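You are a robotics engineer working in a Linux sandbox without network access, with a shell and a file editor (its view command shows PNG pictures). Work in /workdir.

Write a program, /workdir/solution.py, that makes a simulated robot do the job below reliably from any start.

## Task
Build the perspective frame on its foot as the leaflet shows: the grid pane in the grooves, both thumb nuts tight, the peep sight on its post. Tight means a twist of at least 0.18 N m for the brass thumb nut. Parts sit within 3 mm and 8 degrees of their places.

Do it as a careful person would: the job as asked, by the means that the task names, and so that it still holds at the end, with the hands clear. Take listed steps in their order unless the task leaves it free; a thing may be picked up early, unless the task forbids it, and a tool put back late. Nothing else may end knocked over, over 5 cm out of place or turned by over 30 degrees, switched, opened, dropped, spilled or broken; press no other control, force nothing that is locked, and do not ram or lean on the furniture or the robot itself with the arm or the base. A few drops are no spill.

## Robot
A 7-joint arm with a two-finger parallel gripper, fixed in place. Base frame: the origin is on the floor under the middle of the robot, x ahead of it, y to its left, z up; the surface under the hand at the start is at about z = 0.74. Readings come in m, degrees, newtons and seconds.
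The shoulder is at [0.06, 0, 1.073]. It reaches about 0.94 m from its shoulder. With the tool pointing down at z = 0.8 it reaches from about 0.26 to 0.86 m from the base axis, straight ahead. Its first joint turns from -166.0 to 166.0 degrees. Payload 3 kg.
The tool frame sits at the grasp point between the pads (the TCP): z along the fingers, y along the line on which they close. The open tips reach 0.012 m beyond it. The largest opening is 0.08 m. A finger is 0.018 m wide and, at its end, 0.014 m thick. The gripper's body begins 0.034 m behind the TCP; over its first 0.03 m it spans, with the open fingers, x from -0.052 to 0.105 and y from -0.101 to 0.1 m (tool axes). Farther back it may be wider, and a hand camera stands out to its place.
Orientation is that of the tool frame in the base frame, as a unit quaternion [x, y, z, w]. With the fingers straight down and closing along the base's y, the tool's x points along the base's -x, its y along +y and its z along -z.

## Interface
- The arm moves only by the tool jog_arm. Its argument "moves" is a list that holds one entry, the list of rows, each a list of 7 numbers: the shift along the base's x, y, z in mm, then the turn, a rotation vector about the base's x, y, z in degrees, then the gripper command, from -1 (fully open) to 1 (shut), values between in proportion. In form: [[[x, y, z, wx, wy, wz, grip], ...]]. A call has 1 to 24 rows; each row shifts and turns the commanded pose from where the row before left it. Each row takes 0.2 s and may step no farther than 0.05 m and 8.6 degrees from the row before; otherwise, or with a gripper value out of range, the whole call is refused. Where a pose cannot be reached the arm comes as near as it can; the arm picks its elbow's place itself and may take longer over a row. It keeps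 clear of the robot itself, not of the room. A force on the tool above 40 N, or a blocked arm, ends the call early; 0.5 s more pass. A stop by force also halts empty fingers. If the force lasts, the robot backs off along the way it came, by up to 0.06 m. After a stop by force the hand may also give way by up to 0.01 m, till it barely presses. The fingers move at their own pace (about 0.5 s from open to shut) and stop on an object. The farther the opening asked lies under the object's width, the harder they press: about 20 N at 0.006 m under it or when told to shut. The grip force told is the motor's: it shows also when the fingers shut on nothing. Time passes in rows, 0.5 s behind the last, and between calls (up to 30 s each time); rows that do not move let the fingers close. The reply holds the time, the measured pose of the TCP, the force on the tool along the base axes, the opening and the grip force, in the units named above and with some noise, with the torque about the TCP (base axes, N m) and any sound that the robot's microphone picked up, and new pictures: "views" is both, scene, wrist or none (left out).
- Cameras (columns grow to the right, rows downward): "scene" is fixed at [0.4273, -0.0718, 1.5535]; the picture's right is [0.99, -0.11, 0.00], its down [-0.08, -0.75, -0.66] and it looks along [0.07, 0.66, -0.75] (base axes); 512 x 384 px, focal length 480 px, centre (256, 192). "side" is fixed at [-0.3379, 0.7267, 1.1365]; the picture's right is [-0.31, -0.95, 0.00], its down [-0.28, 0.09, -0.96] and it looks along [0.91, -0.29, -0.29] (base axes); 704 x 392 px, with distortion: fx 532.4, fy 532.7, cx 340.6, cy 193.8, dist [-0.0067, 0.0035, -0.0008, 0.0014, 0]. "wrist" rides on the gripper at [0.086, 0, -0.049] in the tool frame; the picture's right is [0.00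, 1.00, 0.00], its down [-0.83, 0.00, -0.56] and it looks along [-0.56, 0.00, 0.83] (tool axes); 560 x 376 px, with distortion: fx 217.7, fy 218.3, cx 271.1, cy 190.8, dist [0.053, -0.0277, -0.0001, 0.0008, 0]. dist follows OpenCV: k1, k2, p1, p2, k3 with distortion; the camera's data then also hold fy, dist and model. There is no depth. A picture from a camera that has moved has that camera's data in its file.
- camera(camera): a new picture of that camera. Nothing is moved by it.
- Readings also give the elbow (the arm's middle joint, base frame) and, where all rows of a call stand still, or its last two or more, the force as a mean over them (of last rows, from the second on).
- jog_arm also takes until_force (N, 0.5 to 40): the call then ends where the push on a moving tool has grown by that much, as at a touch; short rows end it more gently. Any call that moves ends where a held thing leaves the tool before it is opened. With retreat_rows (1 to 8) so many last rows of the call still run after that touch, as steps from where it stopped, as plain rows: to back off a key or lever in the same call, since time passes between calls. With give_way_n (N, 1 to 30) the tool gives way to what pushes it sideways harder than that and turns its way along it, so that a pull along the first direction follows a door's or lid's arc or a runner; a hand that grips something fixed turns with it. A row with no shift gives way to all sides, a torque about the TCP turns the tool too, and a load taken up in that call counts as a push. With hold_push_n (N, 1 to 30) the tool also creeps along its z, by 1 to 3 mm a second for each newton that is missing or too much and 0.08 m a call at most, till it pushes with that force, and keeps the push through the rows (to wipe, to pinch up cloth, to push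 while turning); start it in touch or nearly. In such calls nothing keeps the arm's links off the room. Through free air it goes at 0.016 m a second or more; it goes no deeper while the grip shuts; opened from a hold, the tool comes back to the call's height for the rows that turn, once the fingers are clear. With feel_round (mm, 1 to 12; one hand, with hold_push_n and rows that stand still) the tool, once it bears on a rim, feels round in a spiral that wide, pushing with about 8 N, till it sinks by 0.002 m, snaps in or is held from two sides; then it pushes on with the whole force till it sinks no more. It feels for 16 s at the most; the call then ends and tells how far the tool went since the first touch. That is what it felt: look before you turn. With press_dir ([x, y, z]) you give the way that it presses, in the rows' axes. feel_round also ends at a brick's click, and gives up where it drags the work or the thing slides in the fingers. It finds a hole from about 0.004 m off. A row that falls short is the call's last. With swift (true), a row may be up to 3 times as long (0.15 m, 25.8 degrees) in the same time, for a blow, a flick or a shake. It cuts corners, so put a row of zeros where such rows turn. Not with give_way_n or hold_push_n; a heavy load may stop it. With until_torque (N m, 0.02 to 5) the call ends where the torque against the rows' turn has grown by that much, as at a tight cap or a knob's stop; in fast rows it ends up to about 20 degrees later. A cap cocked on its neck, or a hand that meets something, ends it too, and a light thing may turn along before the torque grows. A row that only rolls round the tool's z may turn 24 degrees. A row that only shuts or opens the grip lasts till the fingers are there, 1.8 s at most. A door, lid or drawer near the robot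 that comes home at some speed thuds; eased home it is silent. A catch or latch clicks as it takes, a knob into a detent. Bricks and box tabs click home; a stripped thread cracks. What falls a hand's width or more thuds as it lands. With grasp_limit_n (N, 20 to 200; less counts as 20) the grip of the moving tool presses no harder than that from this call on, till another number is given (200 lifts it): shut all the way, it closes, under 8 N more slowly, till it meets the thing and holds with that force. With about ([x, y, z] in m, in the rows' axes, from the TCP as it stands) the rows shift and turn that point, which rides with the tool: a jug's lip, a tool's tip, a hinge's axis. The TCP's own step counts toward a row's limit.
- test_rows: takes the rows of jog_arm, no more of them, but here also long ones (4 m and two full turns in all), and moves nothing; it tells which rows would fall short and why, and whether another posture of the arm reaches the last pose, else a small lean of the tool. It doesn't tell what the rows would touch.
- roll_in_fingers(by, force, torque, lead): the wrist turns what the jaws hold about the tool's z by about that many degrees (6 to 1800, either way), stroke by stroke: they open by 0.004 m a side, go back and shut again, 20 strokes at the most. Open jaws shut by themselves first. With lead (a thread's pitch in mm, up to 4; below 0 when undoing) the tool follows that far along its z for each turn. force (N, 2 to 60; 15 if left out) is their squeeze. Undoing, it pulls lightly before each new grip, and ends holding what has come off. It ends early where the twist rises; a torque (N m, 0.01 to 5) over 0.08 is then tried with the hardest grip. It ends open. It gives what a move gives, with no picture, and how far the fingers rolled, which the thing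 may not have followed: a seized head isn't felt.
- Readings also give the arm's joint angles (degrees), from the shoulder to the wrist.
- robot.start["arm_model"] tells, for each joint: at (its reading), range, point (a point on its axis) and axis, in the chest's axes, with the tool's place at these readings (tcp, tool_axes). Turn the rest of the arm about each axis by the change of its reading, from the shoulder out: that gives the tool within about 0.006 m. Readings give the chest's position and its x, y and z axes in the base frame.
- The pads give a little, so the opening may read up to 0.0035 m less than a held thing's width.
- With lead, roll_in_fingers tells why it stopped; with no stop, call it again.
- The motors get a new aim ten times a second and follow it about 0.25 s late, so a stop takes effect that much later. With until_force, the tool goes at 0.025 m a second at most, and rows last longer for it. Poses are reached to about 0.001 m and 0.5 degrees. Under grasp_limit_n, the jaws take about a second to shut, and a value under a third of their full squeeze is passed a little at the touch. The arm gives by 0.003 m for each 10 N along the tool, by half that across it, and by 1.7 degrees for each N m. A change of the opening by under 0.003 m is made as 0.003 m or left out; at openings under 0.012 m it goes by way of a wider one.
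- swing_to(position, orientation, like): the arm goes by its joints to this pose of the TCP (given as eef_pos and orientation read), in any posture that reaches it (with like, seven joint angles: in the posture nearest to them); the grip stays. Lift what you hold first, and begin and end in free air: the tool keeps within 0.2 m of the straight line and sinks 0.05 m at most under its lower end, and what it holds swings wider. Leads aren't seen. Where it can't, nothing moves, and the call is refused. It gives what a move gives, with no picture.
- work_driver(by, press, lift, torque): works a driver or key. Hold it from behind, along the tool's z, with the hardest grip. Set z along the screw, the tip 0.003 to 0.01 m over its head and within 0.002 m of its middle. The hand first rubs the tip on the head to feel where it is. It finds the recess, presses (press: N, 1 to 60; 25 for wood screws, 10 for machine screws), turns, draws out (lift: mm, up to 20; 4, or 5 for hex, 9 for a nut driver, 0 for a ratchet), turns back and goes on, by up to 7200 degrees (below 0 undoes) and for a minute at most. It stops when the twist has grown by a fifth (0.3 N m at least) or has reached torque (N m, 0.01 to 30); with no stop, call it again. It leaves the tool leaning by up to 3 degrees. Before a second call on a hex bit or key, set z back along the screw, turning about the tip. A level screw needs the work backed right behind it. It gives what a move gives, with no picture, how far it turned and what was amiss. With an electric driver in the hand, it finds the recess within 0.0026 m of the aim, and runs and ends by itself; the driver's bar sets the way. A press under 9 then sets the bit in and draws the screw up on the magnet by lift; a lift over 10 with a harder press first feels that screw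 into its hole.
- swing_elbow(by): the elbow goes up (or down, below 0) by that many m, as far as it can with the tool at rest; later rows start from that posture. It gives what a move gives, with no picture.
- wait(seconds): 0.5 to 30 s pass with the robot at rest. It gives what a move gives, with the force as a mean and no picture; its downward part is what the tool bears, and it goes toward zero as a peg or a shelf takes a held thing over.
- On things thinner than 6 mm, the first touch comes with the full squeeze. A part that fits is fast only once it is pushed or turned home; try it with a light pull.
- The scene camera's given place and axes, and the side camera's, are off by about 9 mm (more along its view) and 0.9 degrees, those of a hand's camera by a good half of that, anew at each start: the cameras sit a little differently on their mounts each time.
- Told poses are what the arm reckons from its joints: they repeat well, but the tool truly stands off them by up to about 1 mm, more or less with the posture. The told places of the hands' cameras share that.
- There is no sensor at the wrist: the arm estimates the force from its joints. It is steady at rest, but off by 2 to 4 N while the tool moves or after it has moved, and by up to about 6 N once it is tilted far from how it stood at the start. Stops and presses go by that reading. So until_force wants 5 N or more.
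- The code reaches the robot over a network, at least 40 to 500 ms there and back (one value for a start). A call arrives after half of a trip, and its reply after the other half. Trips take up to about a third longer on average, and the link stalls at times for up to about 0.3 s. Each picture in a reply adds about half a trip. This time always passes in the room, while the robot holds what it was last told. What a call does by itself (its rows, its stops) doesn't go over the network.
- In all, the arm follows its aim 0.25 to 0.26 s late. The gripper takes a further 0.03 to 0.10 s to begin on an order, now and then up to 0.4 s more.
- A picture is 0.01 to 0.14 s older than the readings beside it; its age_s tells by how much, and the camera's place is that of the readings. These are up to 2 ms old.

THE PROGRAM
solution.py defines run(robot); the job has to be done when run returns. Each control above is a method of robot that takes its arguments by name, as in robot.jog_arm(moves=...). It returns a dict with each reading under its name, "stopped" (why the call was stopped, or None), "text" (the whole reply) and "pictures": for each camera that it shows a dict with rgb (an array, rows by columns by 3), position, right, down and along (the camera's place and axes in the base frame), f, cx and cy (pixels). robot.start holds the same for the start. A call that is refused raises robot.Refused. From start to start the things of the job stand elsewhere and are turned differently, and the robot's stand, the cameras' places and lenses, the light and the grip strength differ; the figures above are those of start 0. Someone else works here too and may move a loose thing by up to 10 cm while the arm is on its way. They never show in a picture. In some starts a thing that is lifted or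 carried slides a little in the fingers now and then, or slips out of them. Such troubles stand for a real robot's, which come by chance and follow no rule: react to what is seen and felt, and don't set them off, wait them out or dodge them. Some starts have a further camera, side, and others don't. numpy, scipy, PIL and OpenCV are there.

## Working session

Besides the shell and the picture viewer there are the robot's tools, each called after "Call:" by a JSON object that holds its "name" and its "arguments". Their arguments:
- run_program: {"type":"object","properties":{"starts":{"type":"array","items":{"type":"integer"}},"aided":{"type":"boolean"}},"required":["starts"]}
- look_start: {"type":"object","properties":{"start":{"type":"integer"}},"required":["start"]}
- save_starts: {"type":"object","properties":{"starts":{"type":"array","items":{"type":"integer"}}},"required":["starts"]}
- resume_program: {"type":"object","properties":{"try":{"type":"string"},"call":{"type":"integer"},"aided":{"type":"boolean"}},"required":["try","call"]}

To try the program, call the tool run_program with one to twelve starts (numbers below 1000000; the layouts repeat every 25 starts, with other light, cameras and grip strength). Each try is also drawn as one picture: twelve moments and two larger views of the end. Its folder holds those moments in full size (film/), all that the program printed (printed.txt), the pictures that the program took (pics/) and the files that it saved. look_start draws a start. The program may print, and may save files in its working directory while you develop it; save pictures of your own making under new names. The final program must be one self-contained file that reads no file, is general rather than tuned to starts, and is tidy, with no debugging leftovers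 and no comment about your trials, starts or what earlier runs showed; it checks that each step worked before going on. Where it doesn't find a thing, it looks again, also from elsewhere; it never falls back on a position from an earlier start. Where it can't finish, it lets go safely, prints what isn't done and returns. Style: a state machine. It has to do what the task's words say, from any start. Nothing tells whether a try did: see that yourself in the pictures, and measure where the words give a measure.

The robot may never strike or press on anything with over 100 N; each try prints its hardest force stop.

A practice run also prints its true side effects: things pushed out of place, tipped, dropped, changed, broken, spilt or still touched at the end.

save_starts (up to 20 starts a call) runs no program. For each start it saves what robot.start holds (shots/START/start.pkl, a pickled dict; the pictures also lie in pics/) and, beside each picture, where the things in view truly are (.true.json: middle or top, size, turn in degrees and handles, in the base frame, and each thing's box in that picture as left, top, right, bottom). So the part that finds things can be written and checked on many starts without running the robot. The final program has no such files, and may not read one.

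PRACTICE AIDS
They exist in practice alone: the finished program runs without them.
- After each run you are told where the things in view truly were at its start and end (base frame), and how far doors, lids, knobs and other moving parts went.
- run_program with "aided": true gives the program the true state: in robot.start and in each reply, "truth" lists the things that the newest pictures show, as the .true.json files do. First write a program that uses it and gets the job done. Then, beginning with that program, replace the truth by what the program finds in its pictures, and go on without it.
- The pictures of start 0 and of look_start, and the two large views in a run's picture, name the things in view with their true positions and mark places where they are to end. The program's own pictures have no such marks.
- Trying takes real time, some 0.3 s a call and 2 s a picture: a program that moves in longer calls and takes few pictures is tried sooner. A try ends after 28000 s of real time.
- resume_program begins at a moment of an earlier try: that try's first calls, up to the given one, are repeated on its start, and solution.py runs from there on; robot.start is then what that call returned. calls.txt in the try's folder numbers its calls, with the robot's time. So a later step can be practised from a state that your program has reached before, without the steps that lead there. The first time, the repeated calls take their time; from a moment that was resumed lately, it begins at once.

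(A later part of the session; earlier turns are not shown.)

```bash
cd /workdir && cat src/d_arm.py src/e_plan.py
```

```text
# --------------------------------------------------------------------------------------
# The arm: its joints, and the moves that it is asked to make
# --------------------------------------------------------------------------------------
UPPER_ARM = np.array([0.0825, 0.0, 0.316])
FOREARM = np.array([-0.0825, 0.0, 0.384])
WRIST_OFFSET = 0.088
HAND_LENGTH = 0.207
FULL_OPENING = 0.08


def about(axis, angles):
    """A stack of rotation matrices, one for each angle (radians)."""
    return Rotation.from_rotvec(np.asarray(angles)[:, None] * axis).as_matrix()


def roll_bend_roll(rotations):
    return np.c_[np.arctan2(rotations[:, 1, 2], rotations[:, 0, 2]),
                 np.arccos(np.clip(rotations[:, 2, 2], -1, 1)),
                 np.arctan2(rotations[:, 2, 1], -rotations[:, 2, 0])]


class Linkage:
    """Forward and inverse kinematics for stacks of poses. Joint angles are in degrees."""

    def __init__(self, start):
        model = start["arm_model"]
        self.shoulder = np.array(start["chest position"]) + model["point"][0]
        self.low, self.high = np.array(model["range"]).T

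    def forward(self, joints):
        """The tool poses, elbows and wrists at these joint angles."""
        q = np.radians(np.atleast_2d(joints)).T
        upper = about(Z, q[0]) @ about(Y, q[1]) @ about(Z, q[2])
        lower = upper @ about(Y, q[3])
        hand = lower @ about(Z, q[4]) @ about(Y, q[5])
        elbow = self.shoulder + upper @ UPPER_ARM
        wrist = elbow + lower @ FOREARM
        tools = np.tile(np.eye(4), (len(wrist), 1, 1))
        tools[:, :3, :3] = hand @ about(Z, q[6])
        tools[:, :3, 3] = wrist + hand @ [-WRIST_OFFSET, 0, HAND_LENGTH]
        return tools, elbow, wrist

    def solve(self, tools, swivel=0.0):
        """Joint angles with the elbow swung out by swivel, and how far the wrist is from the shoulder."""
        fingers = tools[:, :3, 2]
        hub = tools[:, :3, 3] - HAND_LENGTH * fingers - self.shoulder
        first, second = np.linalg.norm(UPPER_ARM), np.linalg.norm(FOREARM)
        kinks = math.atan2(UPPER_ARM[0], UPPER_ARM[2]), math.atan2(-FOREARM[0], FOREARM[2])
        along = hub
        for _ in range(6):
            outward = unit(along - np.sum(along * fingers, 1)[:, None] * fingers)
            wrist = hub - WRIST_OFFSET * outward
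            stretch = np.linalg.norm(wrist, axis=1)
            bend = np.arccos(np.clip((stretch ** 2 - first ** 2 - second ** 2) / (2 * first * second), -1, 1))
            lift = np.arccos(wrist[:, 2] / stretch) - kinks[0]
            lift -= np.arctan2(second * np.sin(bend), first + second * np.cos(bend))
            heading = np.arctan2(wrist[:, 1], wrist[:, 0])
            upper = about(unit(wrist), np.radians(swivel + 0 * bend)) @ about(Z, heading) @ about(Y, lift)
            lower = upper @ about(Y, bend + sum(kinks))
            along = lower[:, :, 2]
        base = roll_bend_roll(upper)
        backward = np.cos(base[:, 0] - heading) < 0
        base[backward] = base[backward] * [1, -1, 1] - np.pi * np.sign(base[backward]) * [1, 0, 1]
        joints = np.degrees(np.c_[base, bend + sum(kinks), roll_bend_roll(lower.transpose(0, 2, 1) @ tools[:, :3, :3])])
        middle = (self.low[6] + self.high[6]) / 2
        joints[:, 6] = (joints[:, 6] - middle + 180) % 360 + middle - 180
        settled = np.abs(np.sum(along * np.cross(outward, fingers), 1)) < 0.02
        return joints, np.where(settled, stretch, np.inf)

    def strain(self, joints, stretch):
        """How awkward these postures are: 0 is at ease, infinity is out of reach."""
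        room = np.minimum(joints - self.low, self.high - joints).min(1)
        strain = np.maximum(0, (stretch - 0.695) / 0.011) ** 2 + np.maximum(0, (18 - room) / 10) ** 2
        strain += np.maximum(0, (35 - joints[:, 5]) / 15) ** 2 + np.maximum(0, (np.abs(joints[:, 4]) - 100) / 40) ** 2
        return np.where((stretch < 0.7175) & (room > 3) & (joints[:, 5] > 14), strain, np.inf)

    def posture(self, tools):
        """The easiest posture for each tool pose, and its strain."""
        tools = np.reshape(tools, (-1, 4, 4))
        joints, stretch = self.solve(tools)
        strain = self.strain(joints, stretch)
        cramped = np.flatnonzero((strain > 1) & (stretch < 0.705))
        for swivel in (30, -30, 55, -55) if len(cramped) else ():
            other, reach = self.solve(tools[cramped], swivel)
            cost = self.strain(other, reach) + abs(swivel) / 25
            better = cost < strain[cramped]
            joints[cramped[better]], strain[cramped[better]] = other[better], cost[better]
        return joints, strain


class Arm:
    """Moves the tool. pose is where it stands, aim where it was last told to stand."""

    ROW_SHIFT = 0.045
    ROW_TURN = 8.3
    ROWS = 24

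    def __init__(self, robot):
        self.robot = robot
        self.linkage = Linkage(robot.start)
        self.squeeze = -1.0
        self.read(robot.start)

    def read(self, reply):
        self.reply = reply
        self.aim = self.pose = pose(reply["eef_pos"], Rotation.from_quat(reply["orientation"]).as_matrix())
        self.joints = np.array(reply["joint angles"], float)
        self.force = np.array(reply["ft_force"], float)
        self.torque = np.array(reply["ft_torque"], float)
        self.opening = reply["opening"]
        self.stopped = reply["stopped"] or ""
        DEBUG.reply(self)  # DEBUG
        return not self.stopped

    def follow(self, way, **options):
        """Runs through these poses, as a rule one to a row. True if nothing stopped it."""
        way = [aim for start, end in zip([self.aim, *way], way) for aim in between(start, end, self.ROW_SHIFT)]
        for first in range(0, len(way), self.ROWS):
            rows, aims = [], [self.aim]
            for goal in way[first:first + self.ROWS]:
                last = aims[-1]
                row = np.r_[(goal - last)[:3, 3] / MM, np.degrees(rotation_vector(goal @ inverse(last)))].round(1)
                rows.append([*row.tolist(), self.squeeze])
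                aims.append(pose(last[:3, 3] + row[:3] * MM, cv2.Rodrigues(np.radians(row[3:]))[0] @ last[:3, :3]))
            arrived = self.read(self.robot.jog_arm(moves=[rows], **options))
            if "on the row's line" in self.stopped:
                passed = [aim for start, end in zip(aims, aims[1:]) for aim in between(start, end, 0.2 * MM)]
                self.aim = min(passed, key=lambda aim: np.linalg.norm((aim - self.pose)[:3, 3]))
            elif arrived:
                self.aim = pose((self.pose if "hold_push_n" in options else aims[-1])[:3, 3], aims[-1][:3, :3])
            if not arrived:
                return False
        return True

    def move(self, goal, pace=ROW_SHIFT, **options):
        return self.follow(between(self.aim, goal, pace), **options)

    def rest(self, rows=1, **options):
        return self.follow([self.aim] * rows, **options)

    def grip(self, opening):
        self.squeeze = float(np.clip(1 - 2 * opening / FULL_OPENING, -1, 1))
        self.rest()

    def swing(self, goal, joints):
        try:
            arrived = self.read(self.robot.swing_to(position=goal[:3, 3].tolist(), like=joints.tolist(),
                                                    orientation=Rotation.from_matrix(goal[:3, :3]).as_quat().tolist()))
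        except self.robot.Refused as refusal:
            DEBUG.say('  REFUSED', refusal)  # DEBUG
            steps = math.ceil(np.abs(joints - self.joints).max() / 3) + 2
            return self.follow([*self.linkage.forward(np.linspace(self.joints, joints, steps))[0][1:-1], goal])
        if arrived:
            self.aim = goal
        return arrived


def between(start, goal, pace):
    """Poses on the straight way to the goal, no further apart than pace or than a row may turn."""
    way, twist = (goal - start)[:3, 3], rotation_vector(goal @ inverse(start))
    count = max(1, math.ceil(max(np.linalg.norm(way) / pace, math.degrees(np.linalg.norm(twist)) / Arm.ROW_TURN) - 1e-6))
    parts = np.arange(1, count + 1)[:, None] / count
    return stack(start[:3, 3] + parts * way, parts * twist) @ pose(rotation=start[:3, :3])


# --------------------------------------------------------------------------------------
# Planning: which grasp, where to set a part down for a better one, and which way to go
# --------------------------------------------------------------------------------------
HOVER = 15 * MM
APPROACH = 45 * MM
SLACK = 2.2 * MM
STROKE = 100
PALM_POINTS = PALM.skin(7 * MM)
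PARKING = [(x, y) for x in (-70, 0, 70) for y in (-25, -62)] + [(x, y) for x in (-200, 200) for y in (-100, -30)]
PARKING += [(x, -230) for x in (-150, 0, 150)]
STANDING = [(0, -128), (0, -142), (0, -35), (0, -190), (0, -230), (120, -230), (-120, -230)]
TOPPLES = {NUT: 30, RAIL: 48, SILL: 45, SIGHT: 7}


@functools.lru_cache(maxsize=None)
def finger_points(opening):
    return finger_shape(opening).skin(2.5 * MM)


class Grasps:
    """Ways to hold a kind of part: tool poses in its axes, jaw widths, and how poor a hold each gives."""

    def __init__(self, kind):
        poses, widths = [], []
        for axis, width, points in kind.grips:
            pointing = Y if abs(axis[2]) > 0.5 else -Z
            for closing, pitch in itertools.product((axis, -axis), np.arange(0, 360, 7.5)):
                axes = np.c_[np.cross(closing, pointing), closing, pointing] @ turn(Y, pitch)[:3, :3]
                for point, back in itertools.product(points, (0, 3, 6, 9)):
                    poses.append(pose((point - back * axes[:, 2]) * MM, axes))
                    widths.append(width * MM)
        poses, widths = np.array(poses), np.array(widths)
        pad = np.stack(np.meshgrid(np.arange(-8, 9, 2), 0, np.arange(-8, 12, 2)), -1).reshape(-1, 3) * MM
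        area = np.min([4 * kind.shape.holds(carry(poses, pad + side * (widths[:, None, None] / 2 - 0.8 * MM) * Y)).sum(1)
                       for side in (1, -1)], 0)
        middle = carry(inverse(poses), kind.shape.middle[None])[:, 0]
        costs = 2 * (1 - area / area.max()) + 100 / np.maximum(area, 1) + np.linalg.norm(middle, axis=1) / 0.05
        if kind is RAIL:
            ends = carry(inverse(poses @ CAMERA_MOUNT), kind.shape.middle + np.outer([108, -108], X) * MM)
            in_view = (np.abs(ends[..., 1]) < 0.78 * ends[..., 2]) & (np.linalg.norm(ends, axis=2) < 0.11)
            costs += 4 * ~in_view.any(1)
        self.poses, self.widths, self.costs = (values[area >= 36] for values in (poses, widths, costs))


grasps_of = functools.lru_cache(maxsize=None)(Grasps)


def withdrawal(tool):
    """The way, as near to straight up as may be, by which open fingers leave a part without touching it."""
    return unit(Z - tool[2, 1] * tool[:3, 1])


class Planner:
    """Plans for one part, or for the empty hand, among the other things as they stand now."""

    def __init__(self, linkage, bench, part=None):
        self.linkage, self.bench = linkage, bench
        self.kind = part and part.kind
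        self.relief = Relief(bench.board, bench.things(part))

    def effort(self, tools, lift):
        """How hard it is to bring the tool down to these poses from lift above; infinite if it can't be done."""
        efforts = np.full(len(tools), np.inf)
        able = np.flatnonzero(slant(tools) < 72)
        able = able[self.relief.gaps(carry(tools[able], PALM.hull)).min(1, initial=1) > 4 * MM]
        if len(able):
            raised = tools[able]
            raised[:, 2, 3] += np.broadcast_to(lift, len(tools))[able]
            (low, low_strain), (high, high_strain) = self.linkage.posture(tools[able]), self.linkage.posture(raised)
            smooth = np.abs(low[:, 6] - high[:, 6]) < 100
            efforts[able] = np.where(smooth, low_strain + high_strain + (slant(raised) / 22) ** 2, np.inf)
        return efforts

    def hand_clear(self, tools, opening, slack):
        return (self.relief.gaps(carry(tools, finger_points(opening)), 1).min() > slack
                and self.relief.gaps(carry(tools, PALM_POINTS), 5).min() > 2 * MM + slack)

    def open_to(self, tool, place, width, spares=(18, 12, 7), slack=SLACK):
        """The opening with which the hand can come to, or leave, the part at this place; None if there is none."""
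        way = np.array([pose(withdrawal(tool) * back * MM) @ tool for back in (0, 8, 18, 30, 45)])
        skin = None
        for spare in spares:
            opening = round(width + spare * MM, 3)
            if self.hand_clear(way[::2], opening, slack):
                if skin is None:
                    skin = carry(inverse(way) @ place, self.kind.skin).reshape(-1, 3)
                    skin = skin[(skin[:, 2] < 15 * MM) & (np.abs(skin[:, 1]) < 0.11)]
                    if PALM.holds(skin, 2 * MM).any():
                        return None
                if not finger_shape(opening).holds(skin, 1.5 * MM).any():
                    return opening
        return None

    def within_reach(self, tool):
        """The pose, drawn towards the shoulder as far as it takes to reach it, and its posture; None if it can't be."""
        inward = unit((self.linkage.shoulder - tool[:3, 3]) * [1, 1, 0])
        tools = np.array([pose(inward * way * MM) @ tool for way in range(0, 151, 10)])
        joints, strain = self.linkage.posture(tools)
        index = np.argmin(strain + np.arange(len(tools)) / 2)
        return (tools[index], joints[index]) if np.isfinite(strain[index]) else None

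    def free(self, tools, cloud, berth):
        return self.relief.gaps(carry(tools, cloud), berth).min() > berth * MM / 2

    def route(self, start, joints, goal, load):
        """A way to the goal: straight up, a swing of the joints, straight down. load: points that ride along.

        Returns the poses before and after the swing and the posture after it, or None.
        """
        cloud = np.vstack([PALM_POINTS[::2], finger_points(FULL_OPENING)[::9], finger_points(0.02)[::9], load])
        goal_joints, strain = self.linkage.posture(goal)
        if not np.isfinite(strain[0]):
            return None
        rises = (0, 0.03, 0.07, 0.12, 0.18, 0.25)
        ends = [[(end, posture) if rise == 0 else self.within_reach(shift(z=rise) @ end) for rise in rises]
                for end, posture in ((start, joints), (goal, goal_joints[0]))]
        for first, last in sorted(itertools.product(range(len(rises)), repeat=2), key=sum):
            if not ends[0][first] or not ends[1][last]:
                continue
            (top, top_joints), (over, over_joints) = ends[0][first], ends[1][last]
            if max(abs(top_joints[6] - joints[6]), abs(over_joints[6] - goal_joints[0, 6])) > 100:
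                continue
            swing = self.linkage.forward(np.linspace(top_joints, over_joints, 25))[0]
            legs = [np.linspace(low, high, 12)[2:] for low, high in ((start, top), (goal, over))]
            if self.free(swing, cloud, 16) and all(self.free(leg, cloud, 2) for leg in legs):
                return top, over, over_joints
        return None

    def viewpoints(self, point, count, seen_from=()):
        """Tool poses from which the camera has a clear view of the point, from sides as different as may be."""
        tools = np.array([pose(point) @ turn(Z, heading) @ turn(Y, pitch) @ POINTING_DOWN @ shift(z=-distance * MM)
                          for heading in range(0, 360, 20) for pitch in (15, -5, -22) for distance in (100, 150)])
        eyes = (tools @ CAMERA_MOUNT)[:, :3, 3]
        rays = point + np.linspace(0.15, 1, 30)[:, None, None] * (eyes - point)
        costs = self.effort(tools, 0) + np.linalg.norm(eyes - point, axis=1) / 0.05 + 8 * (self.relief.gaps(rays, 5).min(0) < 0)
        costs[self.relief.gaps(carry(tools, np.vstack([PALM_POINTS[::2], finger_points(FULL_OPENING)[::9]])), 16).min(1) < HOVER] = np.inf
        directions, used, chosen = unit(eyes - point), [unit(eye - point) for eye in seen_from], []
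        for _ in range(count):
            total = costs + sum(12 * ramp(directions @ direction, 0.5, 1) for direction in used)
            if np.isfinite(total.min()):
                chosen.append(tools[total.argmin()])
                used.append(directions[total.argmin()])
        return chosen

    def lift(self, place):
        """How far the part has to rise from this place to be free of its holder."""
        return HOVER - min(0, self.relief.gaps(carry(place, self.kind.skin), 3).min())

    def seatings(self, seat, holds, leans=(0,)):
        """For each hold: the effort of seating the part, by twin and lean, and the tool poses down in the seat."""
        options = list(itertools.product(self.kind.twins, leans))
        efforts, tools = [], []
        for twin, lean in options:
            tools.append(self.bench.foot @ seat.course(0, lean) @ twin @ holds)
            effort = self.effort(tools[-1], seat.depth + HOVER) + 2.5 * lean
            bottom = carry(inverse(twin @ holds), np.zeros((1, 3)))[:, 0]
            view = np.abs(np.sum(unit(bottom - CAMERA_MOUNT[:3, 3]) * tools[-1][:, 2, :3], 1))
            efforts.append(effort + 4 * ramp(view, 0.93, 0.99) * (self.kind in (STILE, POST)))
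            if self.kind is NUT:
                efforts[-1] += self.screwing(tools[-1], seat)
        return options, np.array(efforts), np.array(tools)

    def screwing(self, tools, seat):
        """What it adds that a nut can be turned from these poses: about the tool's axis if that is within reach."""
        upright = self.effort((self.bench.foot @ seat.place @ POINTING_DOWN)[None] @ np.array([np.eye(4), HALF_TURN]), 0.03)
        if upright.min() < 6:
            return np.where(slant(tools) < 4, 0, np.inf)
        axis = self.bench.foot @ seat.place
        return self.effort(axis @ turn(Z, -STROKE) @ inverse(axis) @ tools, 0) + np.where(slant(tools) < 33, 0, np.inf)

    def seating(self, seat, hold, width, slack=SLACK):
        """The easiest way to seat a part that is held like this: (effort, twin, lean, opening), or None."""
        options, efforts, tools = self.seatings(seat, hold[None], leans_of(seat))
        for index in np.argsort(efforts[:, 0])[:np.isfinite(efforts).sum()]:
            opening = self.open_to(tools[index, 0], tools[index, 0] @ inverse(hold), width, (10, 7, 15), slack)
            if opening:
                return (efforts[index, 0], *options[index], opening)
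        return None

    @functools.lru_cache(maxsize=None)
    def seating_efforts(self, seat):
        """The least effort of seating the part with each of its grasps, not counting close shaves."""
        return self.seatings(seat, grasps_of(self.kind).poses, leans_of(seat))[1].min(0)

    def pickings(self, place, further):
        """Ways to pick the part up at this place, easiest first: (effort, grasp number, tool pose, opening).

        further is what each grasp will cost afterwards.
        """
        grasps = grasps_of(self.kind)
        useful = np.flatnonzero(np.isfinite(further))
        rolls = (0, 4, -4, 8, -8, 13, -13)
        tools = np.vstack([place @ grasps.poses[useful] @ turn(X, roll) for roll in rolls])
        efforts = self.effort(tools, max(APPROACH, self.lift(place))) + np.ravel([(grasps.costs + further)[useful] + abs(roll) for roll in rolls])
        for index in np.argsort(efforts)[:min(600, np.isfinite(efforts).sum())]:
            number = useful[index % len(useful)]
            opening = further[number] < np.inf and self.open_to(tools[index], place, grasps.widths[number])
            if opening:
                yield efforts[index], number, tools[index], opening

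    def direct_picking(self, place, seat):
        """The easiest picking from which the part can go straight to its seat, or None."""
        grasps, efforts = grasps_of(self.kind), self.seating_efforts(seat)
        for picking in self.pickings(place, efforts):
            number = picking[1]
            if self.seating(seat, grasps.poses[number], grasps.widths[number]):
                return picking
            efforts[number] = np.inf
        return None

    @functools.lru_cache(maxsize=None)
    def parking_places(self):
        """Steady poses of the part on free, level patches."""
        places = np.array([self.bench.board @ spot(x, y, 0, heading) @ rest @ pose(-self.kind.shape.middle)
                           for x, y in PARKING for heading in range(0, 360, 30) for rest in self.kind.rests])
        places = self.relief.settle(places, self.kind.skin)
        points = carry(places, self.kind.skin)
        floor = points[..., 2].min(1, keepdims=True)
        level = np.abs(points[..., 2] - self.relief.gaps(points, 10) - floor).max(1) < 1 * MM
        beside_mortise = np.linalg.norm(carry(inverse(self.bench.foot), points)[..., :2] - [0, MORTISE_Y * MM], axis=2).min(1)
        return places[level & ((beside_mortise > 15 * MM) | (self.kind in (SILL, RAIL)))]

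    def parkings(self, hold, width, promise):
        """Ways to set down a part that is held like this, easiest first: (effort, place, tool pose, opening).

        promise is what each parking place will cost afterwards. A part that can topple onto its
        place may be let go leaning, or a little above it.
        """
        places = self.parking_places()[np.isfinite(promise)]
        if not len(places):
            return
        closing = places[:, :3, :3] @ hold[:3, 1]
        axes = unit(closing * [1, 1, 0]) if self.kind in (NUT, SIGHT) else places[:, :3, 0]
        centres = stack(carry(places, self.kind.shape.middle[None])[:, 0], np.zeros((len(places), 3)))
        most = TOPPLES.get(self.kind, 0)
        tips = np.unique(np.linspace(-most, most, 7))
        poses = np.vstack([centres @ stack(0 * axes, axes * math.radians(tip)) @ inverse(centres) @ places for tip in tips])
        tools = self.relief.settle(poses, self.kind.skin) @ hold
        drops = np.maximum(0, 1.5 * MM - self.relief.gaps(carry(tools, finger_shape(round(width + 7 * MM, 3)).hull), 2).min(1))
        tools[:, 2, 3] += drops
        efforts = self.effort(tools, 30 * MM) + np.ravel([promise[np.isfinite(promise)] + abs(tip) / 10 for tip in tips])
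        efforts += np.where(drops <= (12 * MM if most > 20 else 0), drops / (2 * MM), np.inf)
        for index in np.argsort(efforts)[:min(40, np.isfinite(efforts).sum())]:
            opening = self.open_to(tools[index], tools[index] @ inverse(hold), width, (12, 7))
            if opening:
                yield efforts[index], places[index % len(places)], tools[index], opening

    @functools.lru_cache(maxsize=None)
    def promise(self, seat):
        """Roughly what it costs to take the part to its seat from each parking place."""
        grasps, places = grasps_of(self.kind), self.parking_places()
        costs = self.seating_efforts(seat) + grasps.costs
        best = np.argsort(costs)[:np.isfinite(costs).sum()]
        best = best[::1 + len(best) // 150]
        tools = (places[:, None] @ grasps.poses[best]).reshape(-1, 4, 4)
        efforts = self.effort(tools, HOVER)
        efforts[self.relief.gaps(carry(tools, finger_shape(0.04).hull)).min(1) < 1 * MM] = np.inf
        return (efforts.reshape(len(places), -1) + costs[best]).min(1, initial=np.inf)

    def parking(self, seat, hold, width):
        """The easiest way to set the part down where it can be taken straight to its seat, or None."""
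        promise = self.promise(seat)
        for parking in itertools.islice(self.parkings(hold, width, promise), 8):
            if self.direct_picking(parking[1], seat):
                return parking
        return None

    def standing(self, hold):
        """The easiest place to stand the pane on its edge while the hand goes from this hold to the middle, or None."""
        places = np.array([self.bench.board @ spot(x, y, 0, heading) for x, y in STANDING for heading in (0, 180)])
        places = self.relief.settle(places, PANE.skin)
        edge = carry(places, np.outer(np.linspace(-100, 100, 50), X) * MM)
        level = np.maximum(np.abs(self.relief.gaps(edge, 8)), np.abs(self.relief.gaps(edge))).max(1) < 1 * MM
        efforts = self.effort(places @ hold, APPROACH) + self.effort(places @ PANE_HOLD, APPROACH)
        for index in np.argsort(efforts + np.linspace(0, 3, len(places)))[:np.isfinite(efforts).sum()]:
            if level[index] and self.hand_clear(between(places[index] @ hold, places[index] @ PANE_HOLD, 0.02), 0.02, 5 * MM):
                return places[index]
        return None

    def picking(self, place, seat):
        """The easiest picking that leads to the seat, by way of a parking place if that is much easier."""
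        grasps = grasps_of(self.kind)
        if self.kind is PANE:
            return next(self.pickings(place, np.zeros(len(grasps.poses))), None)
        best = self.direct_picking(place, seat)
        tried = []
        for effort, number, tool, opening in self.pickings(place, np.zeros(len(grasps.poses))):
            if (best and best[0] < effort + 12) or len(tried) == 24:
                break
            hold = grasps.poses[number]
            if all(np.abs(hold[:3, :3] - other).max() > 0.1 for other in tried):
                tried.append(hold[:3, :3])
                parking = self.parking(seat, hold, grasps.widths[number])
                if parking and (not best or effort + parking[0] + 8 < best[0]):
                    best = effort + parking[0] + 8, number, tool, opening
                    DEBUG.via = parking  # DEBUG
        return best


def leans_of(seat):
    return (0, 1.5, 3, 4.5, 6, 7.5) if seat.guide else (0,)
```

```bash
cd /workdir && cat src/f_job.py
```

```text
# --------------------------------------------------------------------------------------
# The job, as a state machine. Each state does one thing, checks it, and names the next state
# --------------------------------------------------------------------------------------
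SURVEY_VIEWS = [(-110, -70, 250, 10, 0), (-250, -110, 250, 90, 12), (-130, -40, 250, 175, 0), (0, -70, 240, 235, 18),
                (70, -40, 240, 180, 12), (280, -100, 240, 165, 0), (230, -120, 240, 90, 15), (0, -130, 240, 90, -18),
                (130, -90, 240, 10, 0)]
FOUND = 0.48
TIGHT = 0.25
TRIES = 6
ENTRY = 14 * MM
SEATED = 2 * MM
HOLD_DOUBT = np.r_[np.array([0.12, 0.3, 0.2]) * MM, np.radians([0.15, 0.4, 0.1])]
SLIDE = np.r_[np.array([2, 0, 2]) * MM, np.radians([0.5, 4, 0.2])]
SUPPORT = operator.attrgetter("support")


class Setback(Exception):
    """A step did not go as it should."""


class Part:
    def __init__(self, kind):
        self.kind = kind
        self.place = None
        self.seat = None
        self.pictures = []


class Bench:
    """Where everything is believed to be. A part whose place is None is in the hand, or not found yet."""

    def __init__(self):
        self.board = self.foot = None
        self.parts = [Part(kind) for kind in (STILE, STILE, PANE, POST, SILL, RAIL, NUT, NUT, SIGHT)]

    def things(self, without=None):
        things = [(BOARD, self.board), (FOOT, self.foot), (ROOM, self.board)]
        return things + [(part.kind.shape, part.place) for part in self.parts if part is not without and part.place is not None]

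    def move_foot(self, foot):
        for part in self.parts:
            if part.seat:
                part.place = foot @ inverse(self.foot) @ part.place
        self.foot = foot


class Job:
    def __init__(self, robot):
        self.robot = robot
        self.arm = Arm(robot)
        self.bench = Bench()
        self.seats = leaflet_steps()
        self.mount, self.pale = CAMERA_MOUNT, None
        self.seat = self.part = self.hold = self.grasp = self.width = self.doubt = None
        self.tries = collections.Counter()
        self.trouble, self.giving_up = "", False

    def run(self):
        state = self.survey
        state = DEBUG.resume(self) or state  # DEBUG
        while state:
            DEBUG.state(self, state)  # DEBUG
            try:
                state = state()
            except (Setback, self.robot.Refused) as setback:
                DEBUG.say('SETBACK', setback)  # DEBUG
                self.tries[self.seat] += 1
                self.trouble = str(setback)
                state = self.recover if self.tries[self.seat] < TRIES else None if self.giving_up else self.give_up

    # ---- moving and looking ----
    def planner(self, part=None):
        return Planner(self.arm.linkage, self.bench, part)

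    def check_hold(self):
        if self.hold is not None and self.arm.opening < self.width - max(2 * MM, min(5 * MM, self.width / 2)):
            self.hold = None
            raise Setback(f"the {self.part.kind.name} slipped out of the fingers")

    def expect(self, arrived):
        self.check_hold()
        if not arrived:
            raise Setback(f"the hand was stopped: {self.arm.stopped}")

    def travel(self, goal):
        """Takes the hand, and what it holds, to the goal over everything in the way."""
        arm = self.arm
        load = np.zeros((0, 3)) if self.hold is None else carry(inverse(self.hold), self.part.kind.skin)
        way = offset(arm.pose, goal)
        if np.linalg.norm(way[:3]) > 12 * MM or np.linalg.norm(way[3:]) > 0.1:
            start = arm.aim
            route = self.planner().route(start, arm.joints, goal, load)
            if route is None:
                raise Setback("no free way")
            top, over, joints = route
            if top is not start:
                self.expect(arm.move(top))
            self.expect(arm.swing(over, joints))
            if over is goal:
                return
        self.expect(arm.move(goal))

    def look(self):
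        self.arm.rest(views="wrist")
        self.check_hold()
        DEBUG.picture(self)  # DEBUG
        return Picture(self.arm.reply["pictures"]["wrist"], self.arm, self.mount)

    def look_from(self, tools):
        pictures = []
        for tool in tools:
            self.travel(tool)
            pictures.append(self.look())
        return pictures

    def look_at(self, part):
        return self.look_from(self.planner().viewpoints(carry(part.place, part.kind.shape.middle), 3))

    def overview(self):
        planner = self.planner()
        views = [planner.within_reach(self.bench.board @ spot(x, y, z, heading) @ turn(Y, pitch) @ POINTING_DOWN)
                 for x, y, z, heading, pitch in SURVEY_VIEWS]
        return self.look_from([view[0] for view in views if view])

    def search(self, part, pictures):
        """Looks for the part in these pictures: where it was, in its holder, then anywhere."""
        bench, kind = self.bench, part.kind
        things = bench.things(part)
        guesses = [] if part.place is None else [part.place]
        taken = [other.place[:3, 3] for other in bench.parts if other is not part and other.place is not None]
        guesses += [bench.board @ holder for holder in HOLDERS.get(kind, ())
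                    if all(np.linalg.norm((bench.board @ holder)[:3, 3] - other) > 0.02 for other in taken)]
        part.place, part.pictures = None, pictures
        for guess in guesses:
            fit = Fit(pictures, kind.shape, guess, spread(1.5, 1, 1.5, 3), things)
            DEBUG.say('  guess', kind.name, '%.2f' % fit.support, DEBUG.where(fit.place, kind))  # DEBUG
            if fit.support > 0.58:
                part.place = fit.place
                return True
        fit = kind.colour != "grid" and Search(pictures, kind, self.pale, things, bench.board).best()
        DEBUG.say('  search', kind.name, fit and ('%.2f' % fit.merit, DEBUG.where(fit.place, kind)))  # DEBUG
        if fit and fit.merit > FOUND:
            part.place = fit.place
        return part.place is not None

    def measure_hold(self, picture):
        """Finds in the picture just how the part sits in the fingers: as it did, or slid to somewhere else."""
        shape, tool, things = self.part.kind.close_up, picture.tool, self.bench.things()
        guess = tool @ inverse(self.grasp)
        steady = Fit([picture], shape, guess, self.doubt, things, (3, 2, 1.5, 1.5), tool)
        slid = Fit([picture], shape, guess, self.doubt + SLIDE, things, (6, 4, 3, 2, 1.5, 1.5), tool)
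        if slid.support < 0.55 or self.part.kind is PANE:
            slips = [shift(x * MM, 0, z * MM) @ turn(Y, pitch) for x, z in ((0, 0), (4, 0), (-4, 0), (0, 4), (0, 8))
                     for pitch in (0, 5, -5, 11, -11, 18, -18, 27, -27)]
            other = max((Fit([picture], shape, tool @ slip @ inverse(self.grasp), self.doubt + SLIDE, things,
                             (6, 4, 3, 2, 1.5, 1.5), tool) for slip in slips), key=SUPPORT)
            DEBUG.say('  other %.2f' % other.support, DEBUG.step(offset(tool, other.place @ self.grasp)))  # DEBUG
            if other.support > slid.support + 0.15:
                slid = other
        apart = np.linalg.norm(carry(slid.place, shape.hull) - carry(steady.place, shape.hull), axis=1).max()
        DEBUG.say('  hold %.2f' % steady.support, DEBUG.step(offset(tool, steady.place @ self.grasp)), 'slid %.2f' % slid.support, DEBUG.step(offset(tool, slid.place @ self.grasp)), 'apart %.1f' % (apart * 1000))  # DEBUG
        if apart > (6 if self.part.kind is PANE else 1.2) * MM and slid.support > max(0.35, steady.support + 0.03):
            self.hold = self.grasp = inverse(slid.place) @ tool
            DEBUG.say('  SLID')  # DEBUG
        else:
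            self.hold = inverse(steady.place) @ tool
        DEBUG.fit(picture, [(shape, tool @ inverse(self.hold))])  # DEBUG

    def measure_foot(self, picture):
        bench = self.bench
        screens = [thing for thing in bench.things() if thing[0] is not FOOT]
        if self.hold is not None:
            screens.append((self.part.kind.shape, picture.tool @ inverse(self.hold)))
        fit = Fit([picture], FOOT, bench.foot, spread(0.6, 0.3, 0.05, 0.1), screens, (3, 2, 1.5, 1.5), picture.tool)
        DEBUG.say('  foot %.2f %.0f' % (fit.support, fit.amount), DEBUG.step(offset(bench.foot @ self.seat.place, fit.place @ self.seat.place)))  # DEBUG
        DEBUG.fit(picture, [(FOOT, fit.place)])  # DEBUG
        if fit.support > 0.5:
            bench.move_foot(fit.place)

    # ---- states ----
    def survey(self):
        arm, bench = self.arm, self.bench
        bench.board = bench.foot = find_board([Picture(self.robot.start["pictures"]["scene"])], arm.linkage.shoulder)
        pictures = self.overview()
        self.mount, bench.board, bench.foot, support = calibrate(pictures, find_board(pictures, arm.linkage.shoulder))
        DEBUG.B = bench.board  # DEBUG
        DEBUG.say('calibration %.2f' % support, DEBUG.step(offset(CAMERA_MOUNT, self.mount)))  # DEBUG
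        self.pale = pale_wood(pictures, bench.foot)
        for part in bench.parts:
            self.search(part, pictures)
        return self.choose

    def choose(self):
        done = [part.seat for part in self.bench.parts]
        self.seat = next((seat for seat in self.seats if seat not in done), None)
        if self.seat is None:
            return self.finish
        loose = [part for part in self.bench.parts if part.kind is self.seat.kind and not part.seat]
        self.part = min(loose, key=lambda part: np.inf if part.place is None else np.linalg.norm(part.place[:3, 3] - self.arm.linkage.shoulder))
        return self.find if self.part.place is None else self.pick

    def find(self):
        """Looks for the part from close by where it was, then from further off."""
        part = self.part
        self.arm.grip(FULL_OPENING)
        if part.place is not None:
            self.search(part, self.look_at(part))
        if part.place is None and not self.search(part, self.overview()):
            raise Setback(f"the {part.kind.name} is nowhere to be seen")
        if self.seat.holds(inverse(self.bench.foot) @ part.place):
            part.seat = self.seat
            return self.choose
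        return self.pick

    def pick(self):
        arm, part, planner = self.arm, self.part, self.planner(self.part)
        picking = planner.picking(part.place, self.seat)
        if picking is None:
            raise Setback(f"no way to grasp the {part.kind.name}")
        effort, number, tool, opening = picking
        grasp, width = inverse(part.place) @ tool, grasps_of(part.kind).widths[number]
        DEBUG.say('  picking %.1f' % effort, DEBUG.where(tool), 'grasp', grasp[:3, 3] * 1000, width, opening)  # DEBUG
        back = pose(withdrawal(tool) * APPROACH)
        self.travel(back @ tool)
        arm.grip(opening)
        picture = self.look()
        things = self.bench.things(part)
        flat = angle_between(part.kind.levelled(part.place)[:3, 2], part.place[:3, 2]) < 1.5
        if flat:
            part.place = part.kind.levelled(part.place)
        fit = Fit([picture] + part.pictures, part.kind.shape, part.place, spread(1, 0.5, 0.02 if flat else 1, 2), things, (3, 2, 1.5, 1.5))
        close = Fit([picture], part.kind.close_up, fit.place, spread(0.7, 0.3, 0.02 if flat else 0.5, 1), things, (5, 4, 3, 2, 1.5, 1.5))
        DEBUG.say('  refit %.2f %.2f' % (fit.support, close.support), DEBUG.step(offset(part.place, fit.place)), DEBUG.step(offset(fit.place, close.place)))  # DEBUG
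        DEBUG.fit(picture, [(part.kind.shape, close.place)])  # DEBUG
        if close.support < 0.35 and len(part.pictures) != 3:
            return self.find
        part.place = close.place if close.support > 0.5 else fit.place
        tool = part.place @ grasp
        self.expect(arm.move(pose(withdrawal(tool) * 25 * MM) @ tool))
        self.expect(arm.move(tool, until_force=10))
        arm.grip(0)
        DEBUG.say('  opening', arm.opening * 1000)  # DEBUG
        if not -4 * MM < arm.opening - width < 4 * MM or arm.opening < 1.5 * MM:
            arm.grip(opening)
            self.expect(arm.move(back @ arm.pose))
            raise Setback(f"the fingers missed the {part.kind.name}")
        miss = offset(tool, arm.pose) * [1, 0, 1, 0, 1, 0]
        self.hold = self.grasp = nudge(grasps_of(part.kind).poses[number], miss)
        self.width = arm.opening
        self.doubt = HOLD_DOUBT + [0, 0, 0, abs(offset(grasps_of(part.kind).poses[number], grasp)[3]), 0, 0]
        lift = max(APPROACH, planner.lift(part.place))
        self.origin, part.place = part.place, None
        self.expect(arm.move(shift(z=lift) @ arm.aim, until_force=20))
        if part.kind is PANE:
            return self.regrip
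        self.measure_hold(self.look())
        return self.carry

    def regrip(self):
        """Stands the pane on its edge and slides the loosened fingers to its middle, where the camera looks down one end."""
        arm = self.arm
        self.hold = min((twin @ self.hold for twin in PANE.twins), key=lambda hold: np.abs(hold - PANE_HOLD).sum())
        place = self.planner(self.part).standing(self.hold)
        if place is None:
            raise Setback("no place to stand the grid pane")
        DEBUG.say('  standing', DEBUG.where(place), DEBUG.where(place @ self.hold))  # DEBUG
        self.travel(shift(z=30 * MM) @ place @ self.hold)
        self.expect(arm.move(shift(z=10 * MM) @ place @ self.hold))
        arm.move(shift(z=-4 * MM) @ place @ self.hold, 2 * MM, until_force=6)
        self.check_hold()
        arm.grip(13 * MM)
        self.expect(arm.move(place @ PANE_HOLD, 12 * MM))
        arm.grip(0)
        self.hold = nudge(PANE_HOLD, offset(place @ PANE_HOLD, arm.pose) * [1, 0, 1, 0, 1, 0])
        self.width, self.doubt = PANE_SIZE[1] * MM, HOLD_DOUBT * [1, 1, 1, 1, 0.1, 1]
        picture = self.look()
        along = pane_shift(picture, picture.tool @ inverse(self.hold))
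        DEBUG.say('  along %.2f' % (along * 1000))  # DEBUG
        self.hold = self.grasp = shift(x=-along) @ self.hold
        DEBUG.fit(picture, [(PANE.shape, picture.tool @ inverse(self.hold))])  # DEBUG
        self.expect(arm.move(shift(z=30 * MM) @ arm.aim))
        if abs(along) > 4 * MM:
            return self.regrip
        return self.carry

    def carry(self):
        """Takes the held part to just over its seat, or to a parking place if it can't be seated like this."""
        planner = self.planner(self.part)
        seating = planner.seating(self.seat, self.hold, self.width, 0)
        if seating is None:
            return self.park
        _, self.twin, self.lean, self.release = seating
        DEBUG.say('  seating', seating[0], self.lean, self.release)  # DEBUG
        self.travel(self.aim(self.seat.depth + HOVER))
        return self.slot if self.part.kind is PANE else self.insert

    def aim(self, height, aside=(0, 0)):
        return self.bench.foot @ shift(*aside) @ self.seat.course(height, self.lean) @ self.twin @ self.hold

    def height(self):
        return (self.arm.pose - self.aim(0))[2, 3]

    def park(self):
        arm, part = self.arm, self.part
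        parking = self.planner(part).parking(self.seat, self.hold, self.width)
        if parking is None:
            raise Setback(f"no place to set the {part.kind.name} down")
        _, place, tool, opening = parking
        DEBUG.say('  parking', DEBUG.where(tool), DEBUG.where(place, part.kind))  # DEBUG
        self.travel(shift(z=30 * MM) @ tool)
        self.expect(arm.move(shift(z=8 * MM) @ tool))
        arm.move(tool, until_force=6)
        self.let_go(opening)
        part.place = place
        return self.find

    def let_go(self, opening):
        self.hold = None
        self.arm.grip(opening)
        self.expect(self.arm.move(pose(withdrawal(self.arm.pose) * APPROACH) @ self.arm.aim))

    def line_up(self):
        picture = self.look()
        self.measure_hold(picture)
        self.measure_foot(picture)

    def lower(self):
        """Lowers the part along its course until it meets something, slowly where it may."""
        seat, top = self.seat, self.height()
        slow = seat.depth - ENTRY
        heights = np.r_[np.arange(top, slow, -2 * MM), np.arange(min(top, slow), 6 * MM, -5 * MM),
                        np.arange(min(top, slow, 6 * MM), -4 * MM, -2 * MM)][1:]
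        for stretch, force in ((heights[heights >= slow], 5), (heights[heights < slow], 8)):
            if not self.arm.follow([self.aim(height) for height in stretch], until_force=force):
                break
        self.check_hold()
        DEBUG.err(self, 'lowered')  # DEBUG

    def wiggle(self):
        """Works the part to and fro over the spot that it is aimed at, bearing on it lightly."""
        top = self.height()
        way = [self.aim(top - (0.8 + 0.1 * row) * MM, 1.7 * MM * math.sin(row * np.pi / 2) * turn(Z, 23 * row)[:2, 0])
               for row in range(23)]
        self.expect(self.arm.follow(way))
        DEBUG.err(self, 'wiggled')  # DEBUG

    def feel(self):
        self.arm.rest(3, hold_push_n=self.seat.press, feel_round=2, press_dir=[0, 0, -1])
        DEBUG.err(self, 'felt')  # DEBUG

    def insert(self):
        arm, seat = self.arm, self.seat
        self.line_up()
        self.expect(arm.move(self.aim(seat.depth + 5 * MM)))
        DEBUG.err(self, 'over')  # DEBUG
        self.lower()
        if seat.kind is NUT:
            return self.tighten
        fruitless = 0
        while self.height() > SEATED:
            before = self.height()
            if fruitless == 2:
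                self.expect(arm.move(shift(z=seat.depth + HOVER - before) @ arm.aim, until_force=15))
                raise Setback(f"{seat.name} does not go in")
            (self.wiggle, self.feel)[fruitless]()
            self.lower()
            fruitless = fruitless + 1 if self.height() > before - 4 * MM else 0
        self.line_up()
        DEBUG.err(self, 'seated')  # DEBUG
        self.let_go(self.release)
        return self.inspect

    def slot(self):
        """Feeds the pane into one groove and then the other, each corner shaking across its groove as it sinks."""
        arm, seat = self.arm, self.seat

        def tipped(height, inward, raised, aside=0.0, askew=0.0):
            corner = spot(PANE_SIZE[0] / 2, 0, 0)
            tip = corner @ spot(-inward, aside, 0, askew) @ turn(Y, raised) @ inverse(corner)
            return self.aim(seat.depth + height * MM) @ inverse(self.hold) @ tip @ self.hold

        self.line_up()
        parts = np.linspace(0, 1, 24)
        shake = np.sin(parts * 8 * np.pi)
        self.expect(arm.move(tipped(4, 3, 2.5)))
        DEBUG.err(self, 'over')  # DEBUG
        self.expect(arm.follow([tipped(1.5 - 5.5 * part, 3, 2.5, 1.6 * side) for part, side in zip(parts, shake)]))
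        DEBUG.err(self, 'first')  # DEBUG
        self.expect(arm.move(tipped(-4, -1.2, 2.5), 1.5 * MM))
        DEBUG.err(self, 'pushed')  # DEBUG
        self.expect(arm.follow([tipped(-4, -1.2, 2 - 2 * part, 0, 0.8 * side) for part, side in zip(parts, shake)]))
        DEBUG.err(self, 'second')  # DEBUG
        entered = self.grasp
        arm.move(self.aim(seat.depth - 14 * MM), 3 * MM, until_force=6)
        self.measure_hold(self.look())
        DEBUG.err(self, 'entered')  # DEBUG
        if self.grasp is entered and self.height() < seat.depth - 10 * MM:
            self.lower()
        if self.height() > 8 * MM:
            self.expect(arm.move(shift(z=seat.depth + 2 * HOVER - self.height()) @ arm.aim))
            raise Setback("the grid pane does not go into its grooves")
        self.let_go(self.release)
        return self.inspect

    def tighten(self):
        arm = self.arm
        self.hold = None
        for _ in range(4):
            arm.read(self.robot.roll_in_fingers(by=1800, force=15, torque=TIGHT, lead=1))
            DEBUG.say('  rolled', [x for x in arm.reply["text"].split(chr(10)) if x.startswith(('fingers', 'strokes', 'stopped', 'sound'))], 'z %.1f' % ((arm.pose - self.bench.foot @ self.seat.place @ self.twin @ self.grasp)[2, 3] * 1000))  # DEBUG
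            if "rose to the torque" in arm.reply["text"]:
                break
        self.let_go(self.release)
        return self.inspect

    def inspect(self):
        """Checks in a picture that the part is in its seat."""
        part, bench = self.part, self.bench
        picture = self.look()
        self.measure_foot(picture)
        place = bench.foot @ self.seat.place @ self.twin
        fit = Fit([picture], part.kind.close_up, place, spread(1, 1, 1, 2), bench.things())
        DEBUG.say('  inspect %.2f %.0f' % (fit.support, fit.amount), DEBUG.step(offset(place, fit.place)))  # DEBUG
        DEBUG.fit(picture, [(part.kind.shape, fit.place)])  # DEBUG
        part.place = fit.place
        if fit.support < 0.45 or not self.seat.holds(inverse(bench.foot) @ fit.place):
            return self.find
        part.seat = self.seat
        return self.choose

    def recover(self):
        if self.hold is not None:
            return self.regrip if self.part.kind is PANE else self.carry
        self.arm.move(shift(z=30 * MM) @ self.arm.pose, until_force=10)
        return self.find

    def give_up(self):
        """Sets down what the hand holds, clears away and tells what is left undone."""
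        self.giving_up = True
        done = [part.seat for part in self.bench.parts]
        print(f"Stopped because {self.trouble}. Not in place:", ", ".join(seat.name for seat in self.seats if seat not in done))
        if self.hold is not None:
            self.travel(shift(z=APPROACH) @ self.origin @ self.hold)
            self.arm.move(self.origin @ self.hold, until_force=6)
            self.let_go(self.width + 12 * MM)
        return self.finish

    def finish(self):
        self.arm.move(shift(z=80 * MM) @ self.arm.pose)
        return None


def run(robot):
    job = Job(robot)
    try:  # DEBUG
        job.run()  # DEBUG
    finally:  # DEBUG
        DEBUG.save()  # DEBUG
```

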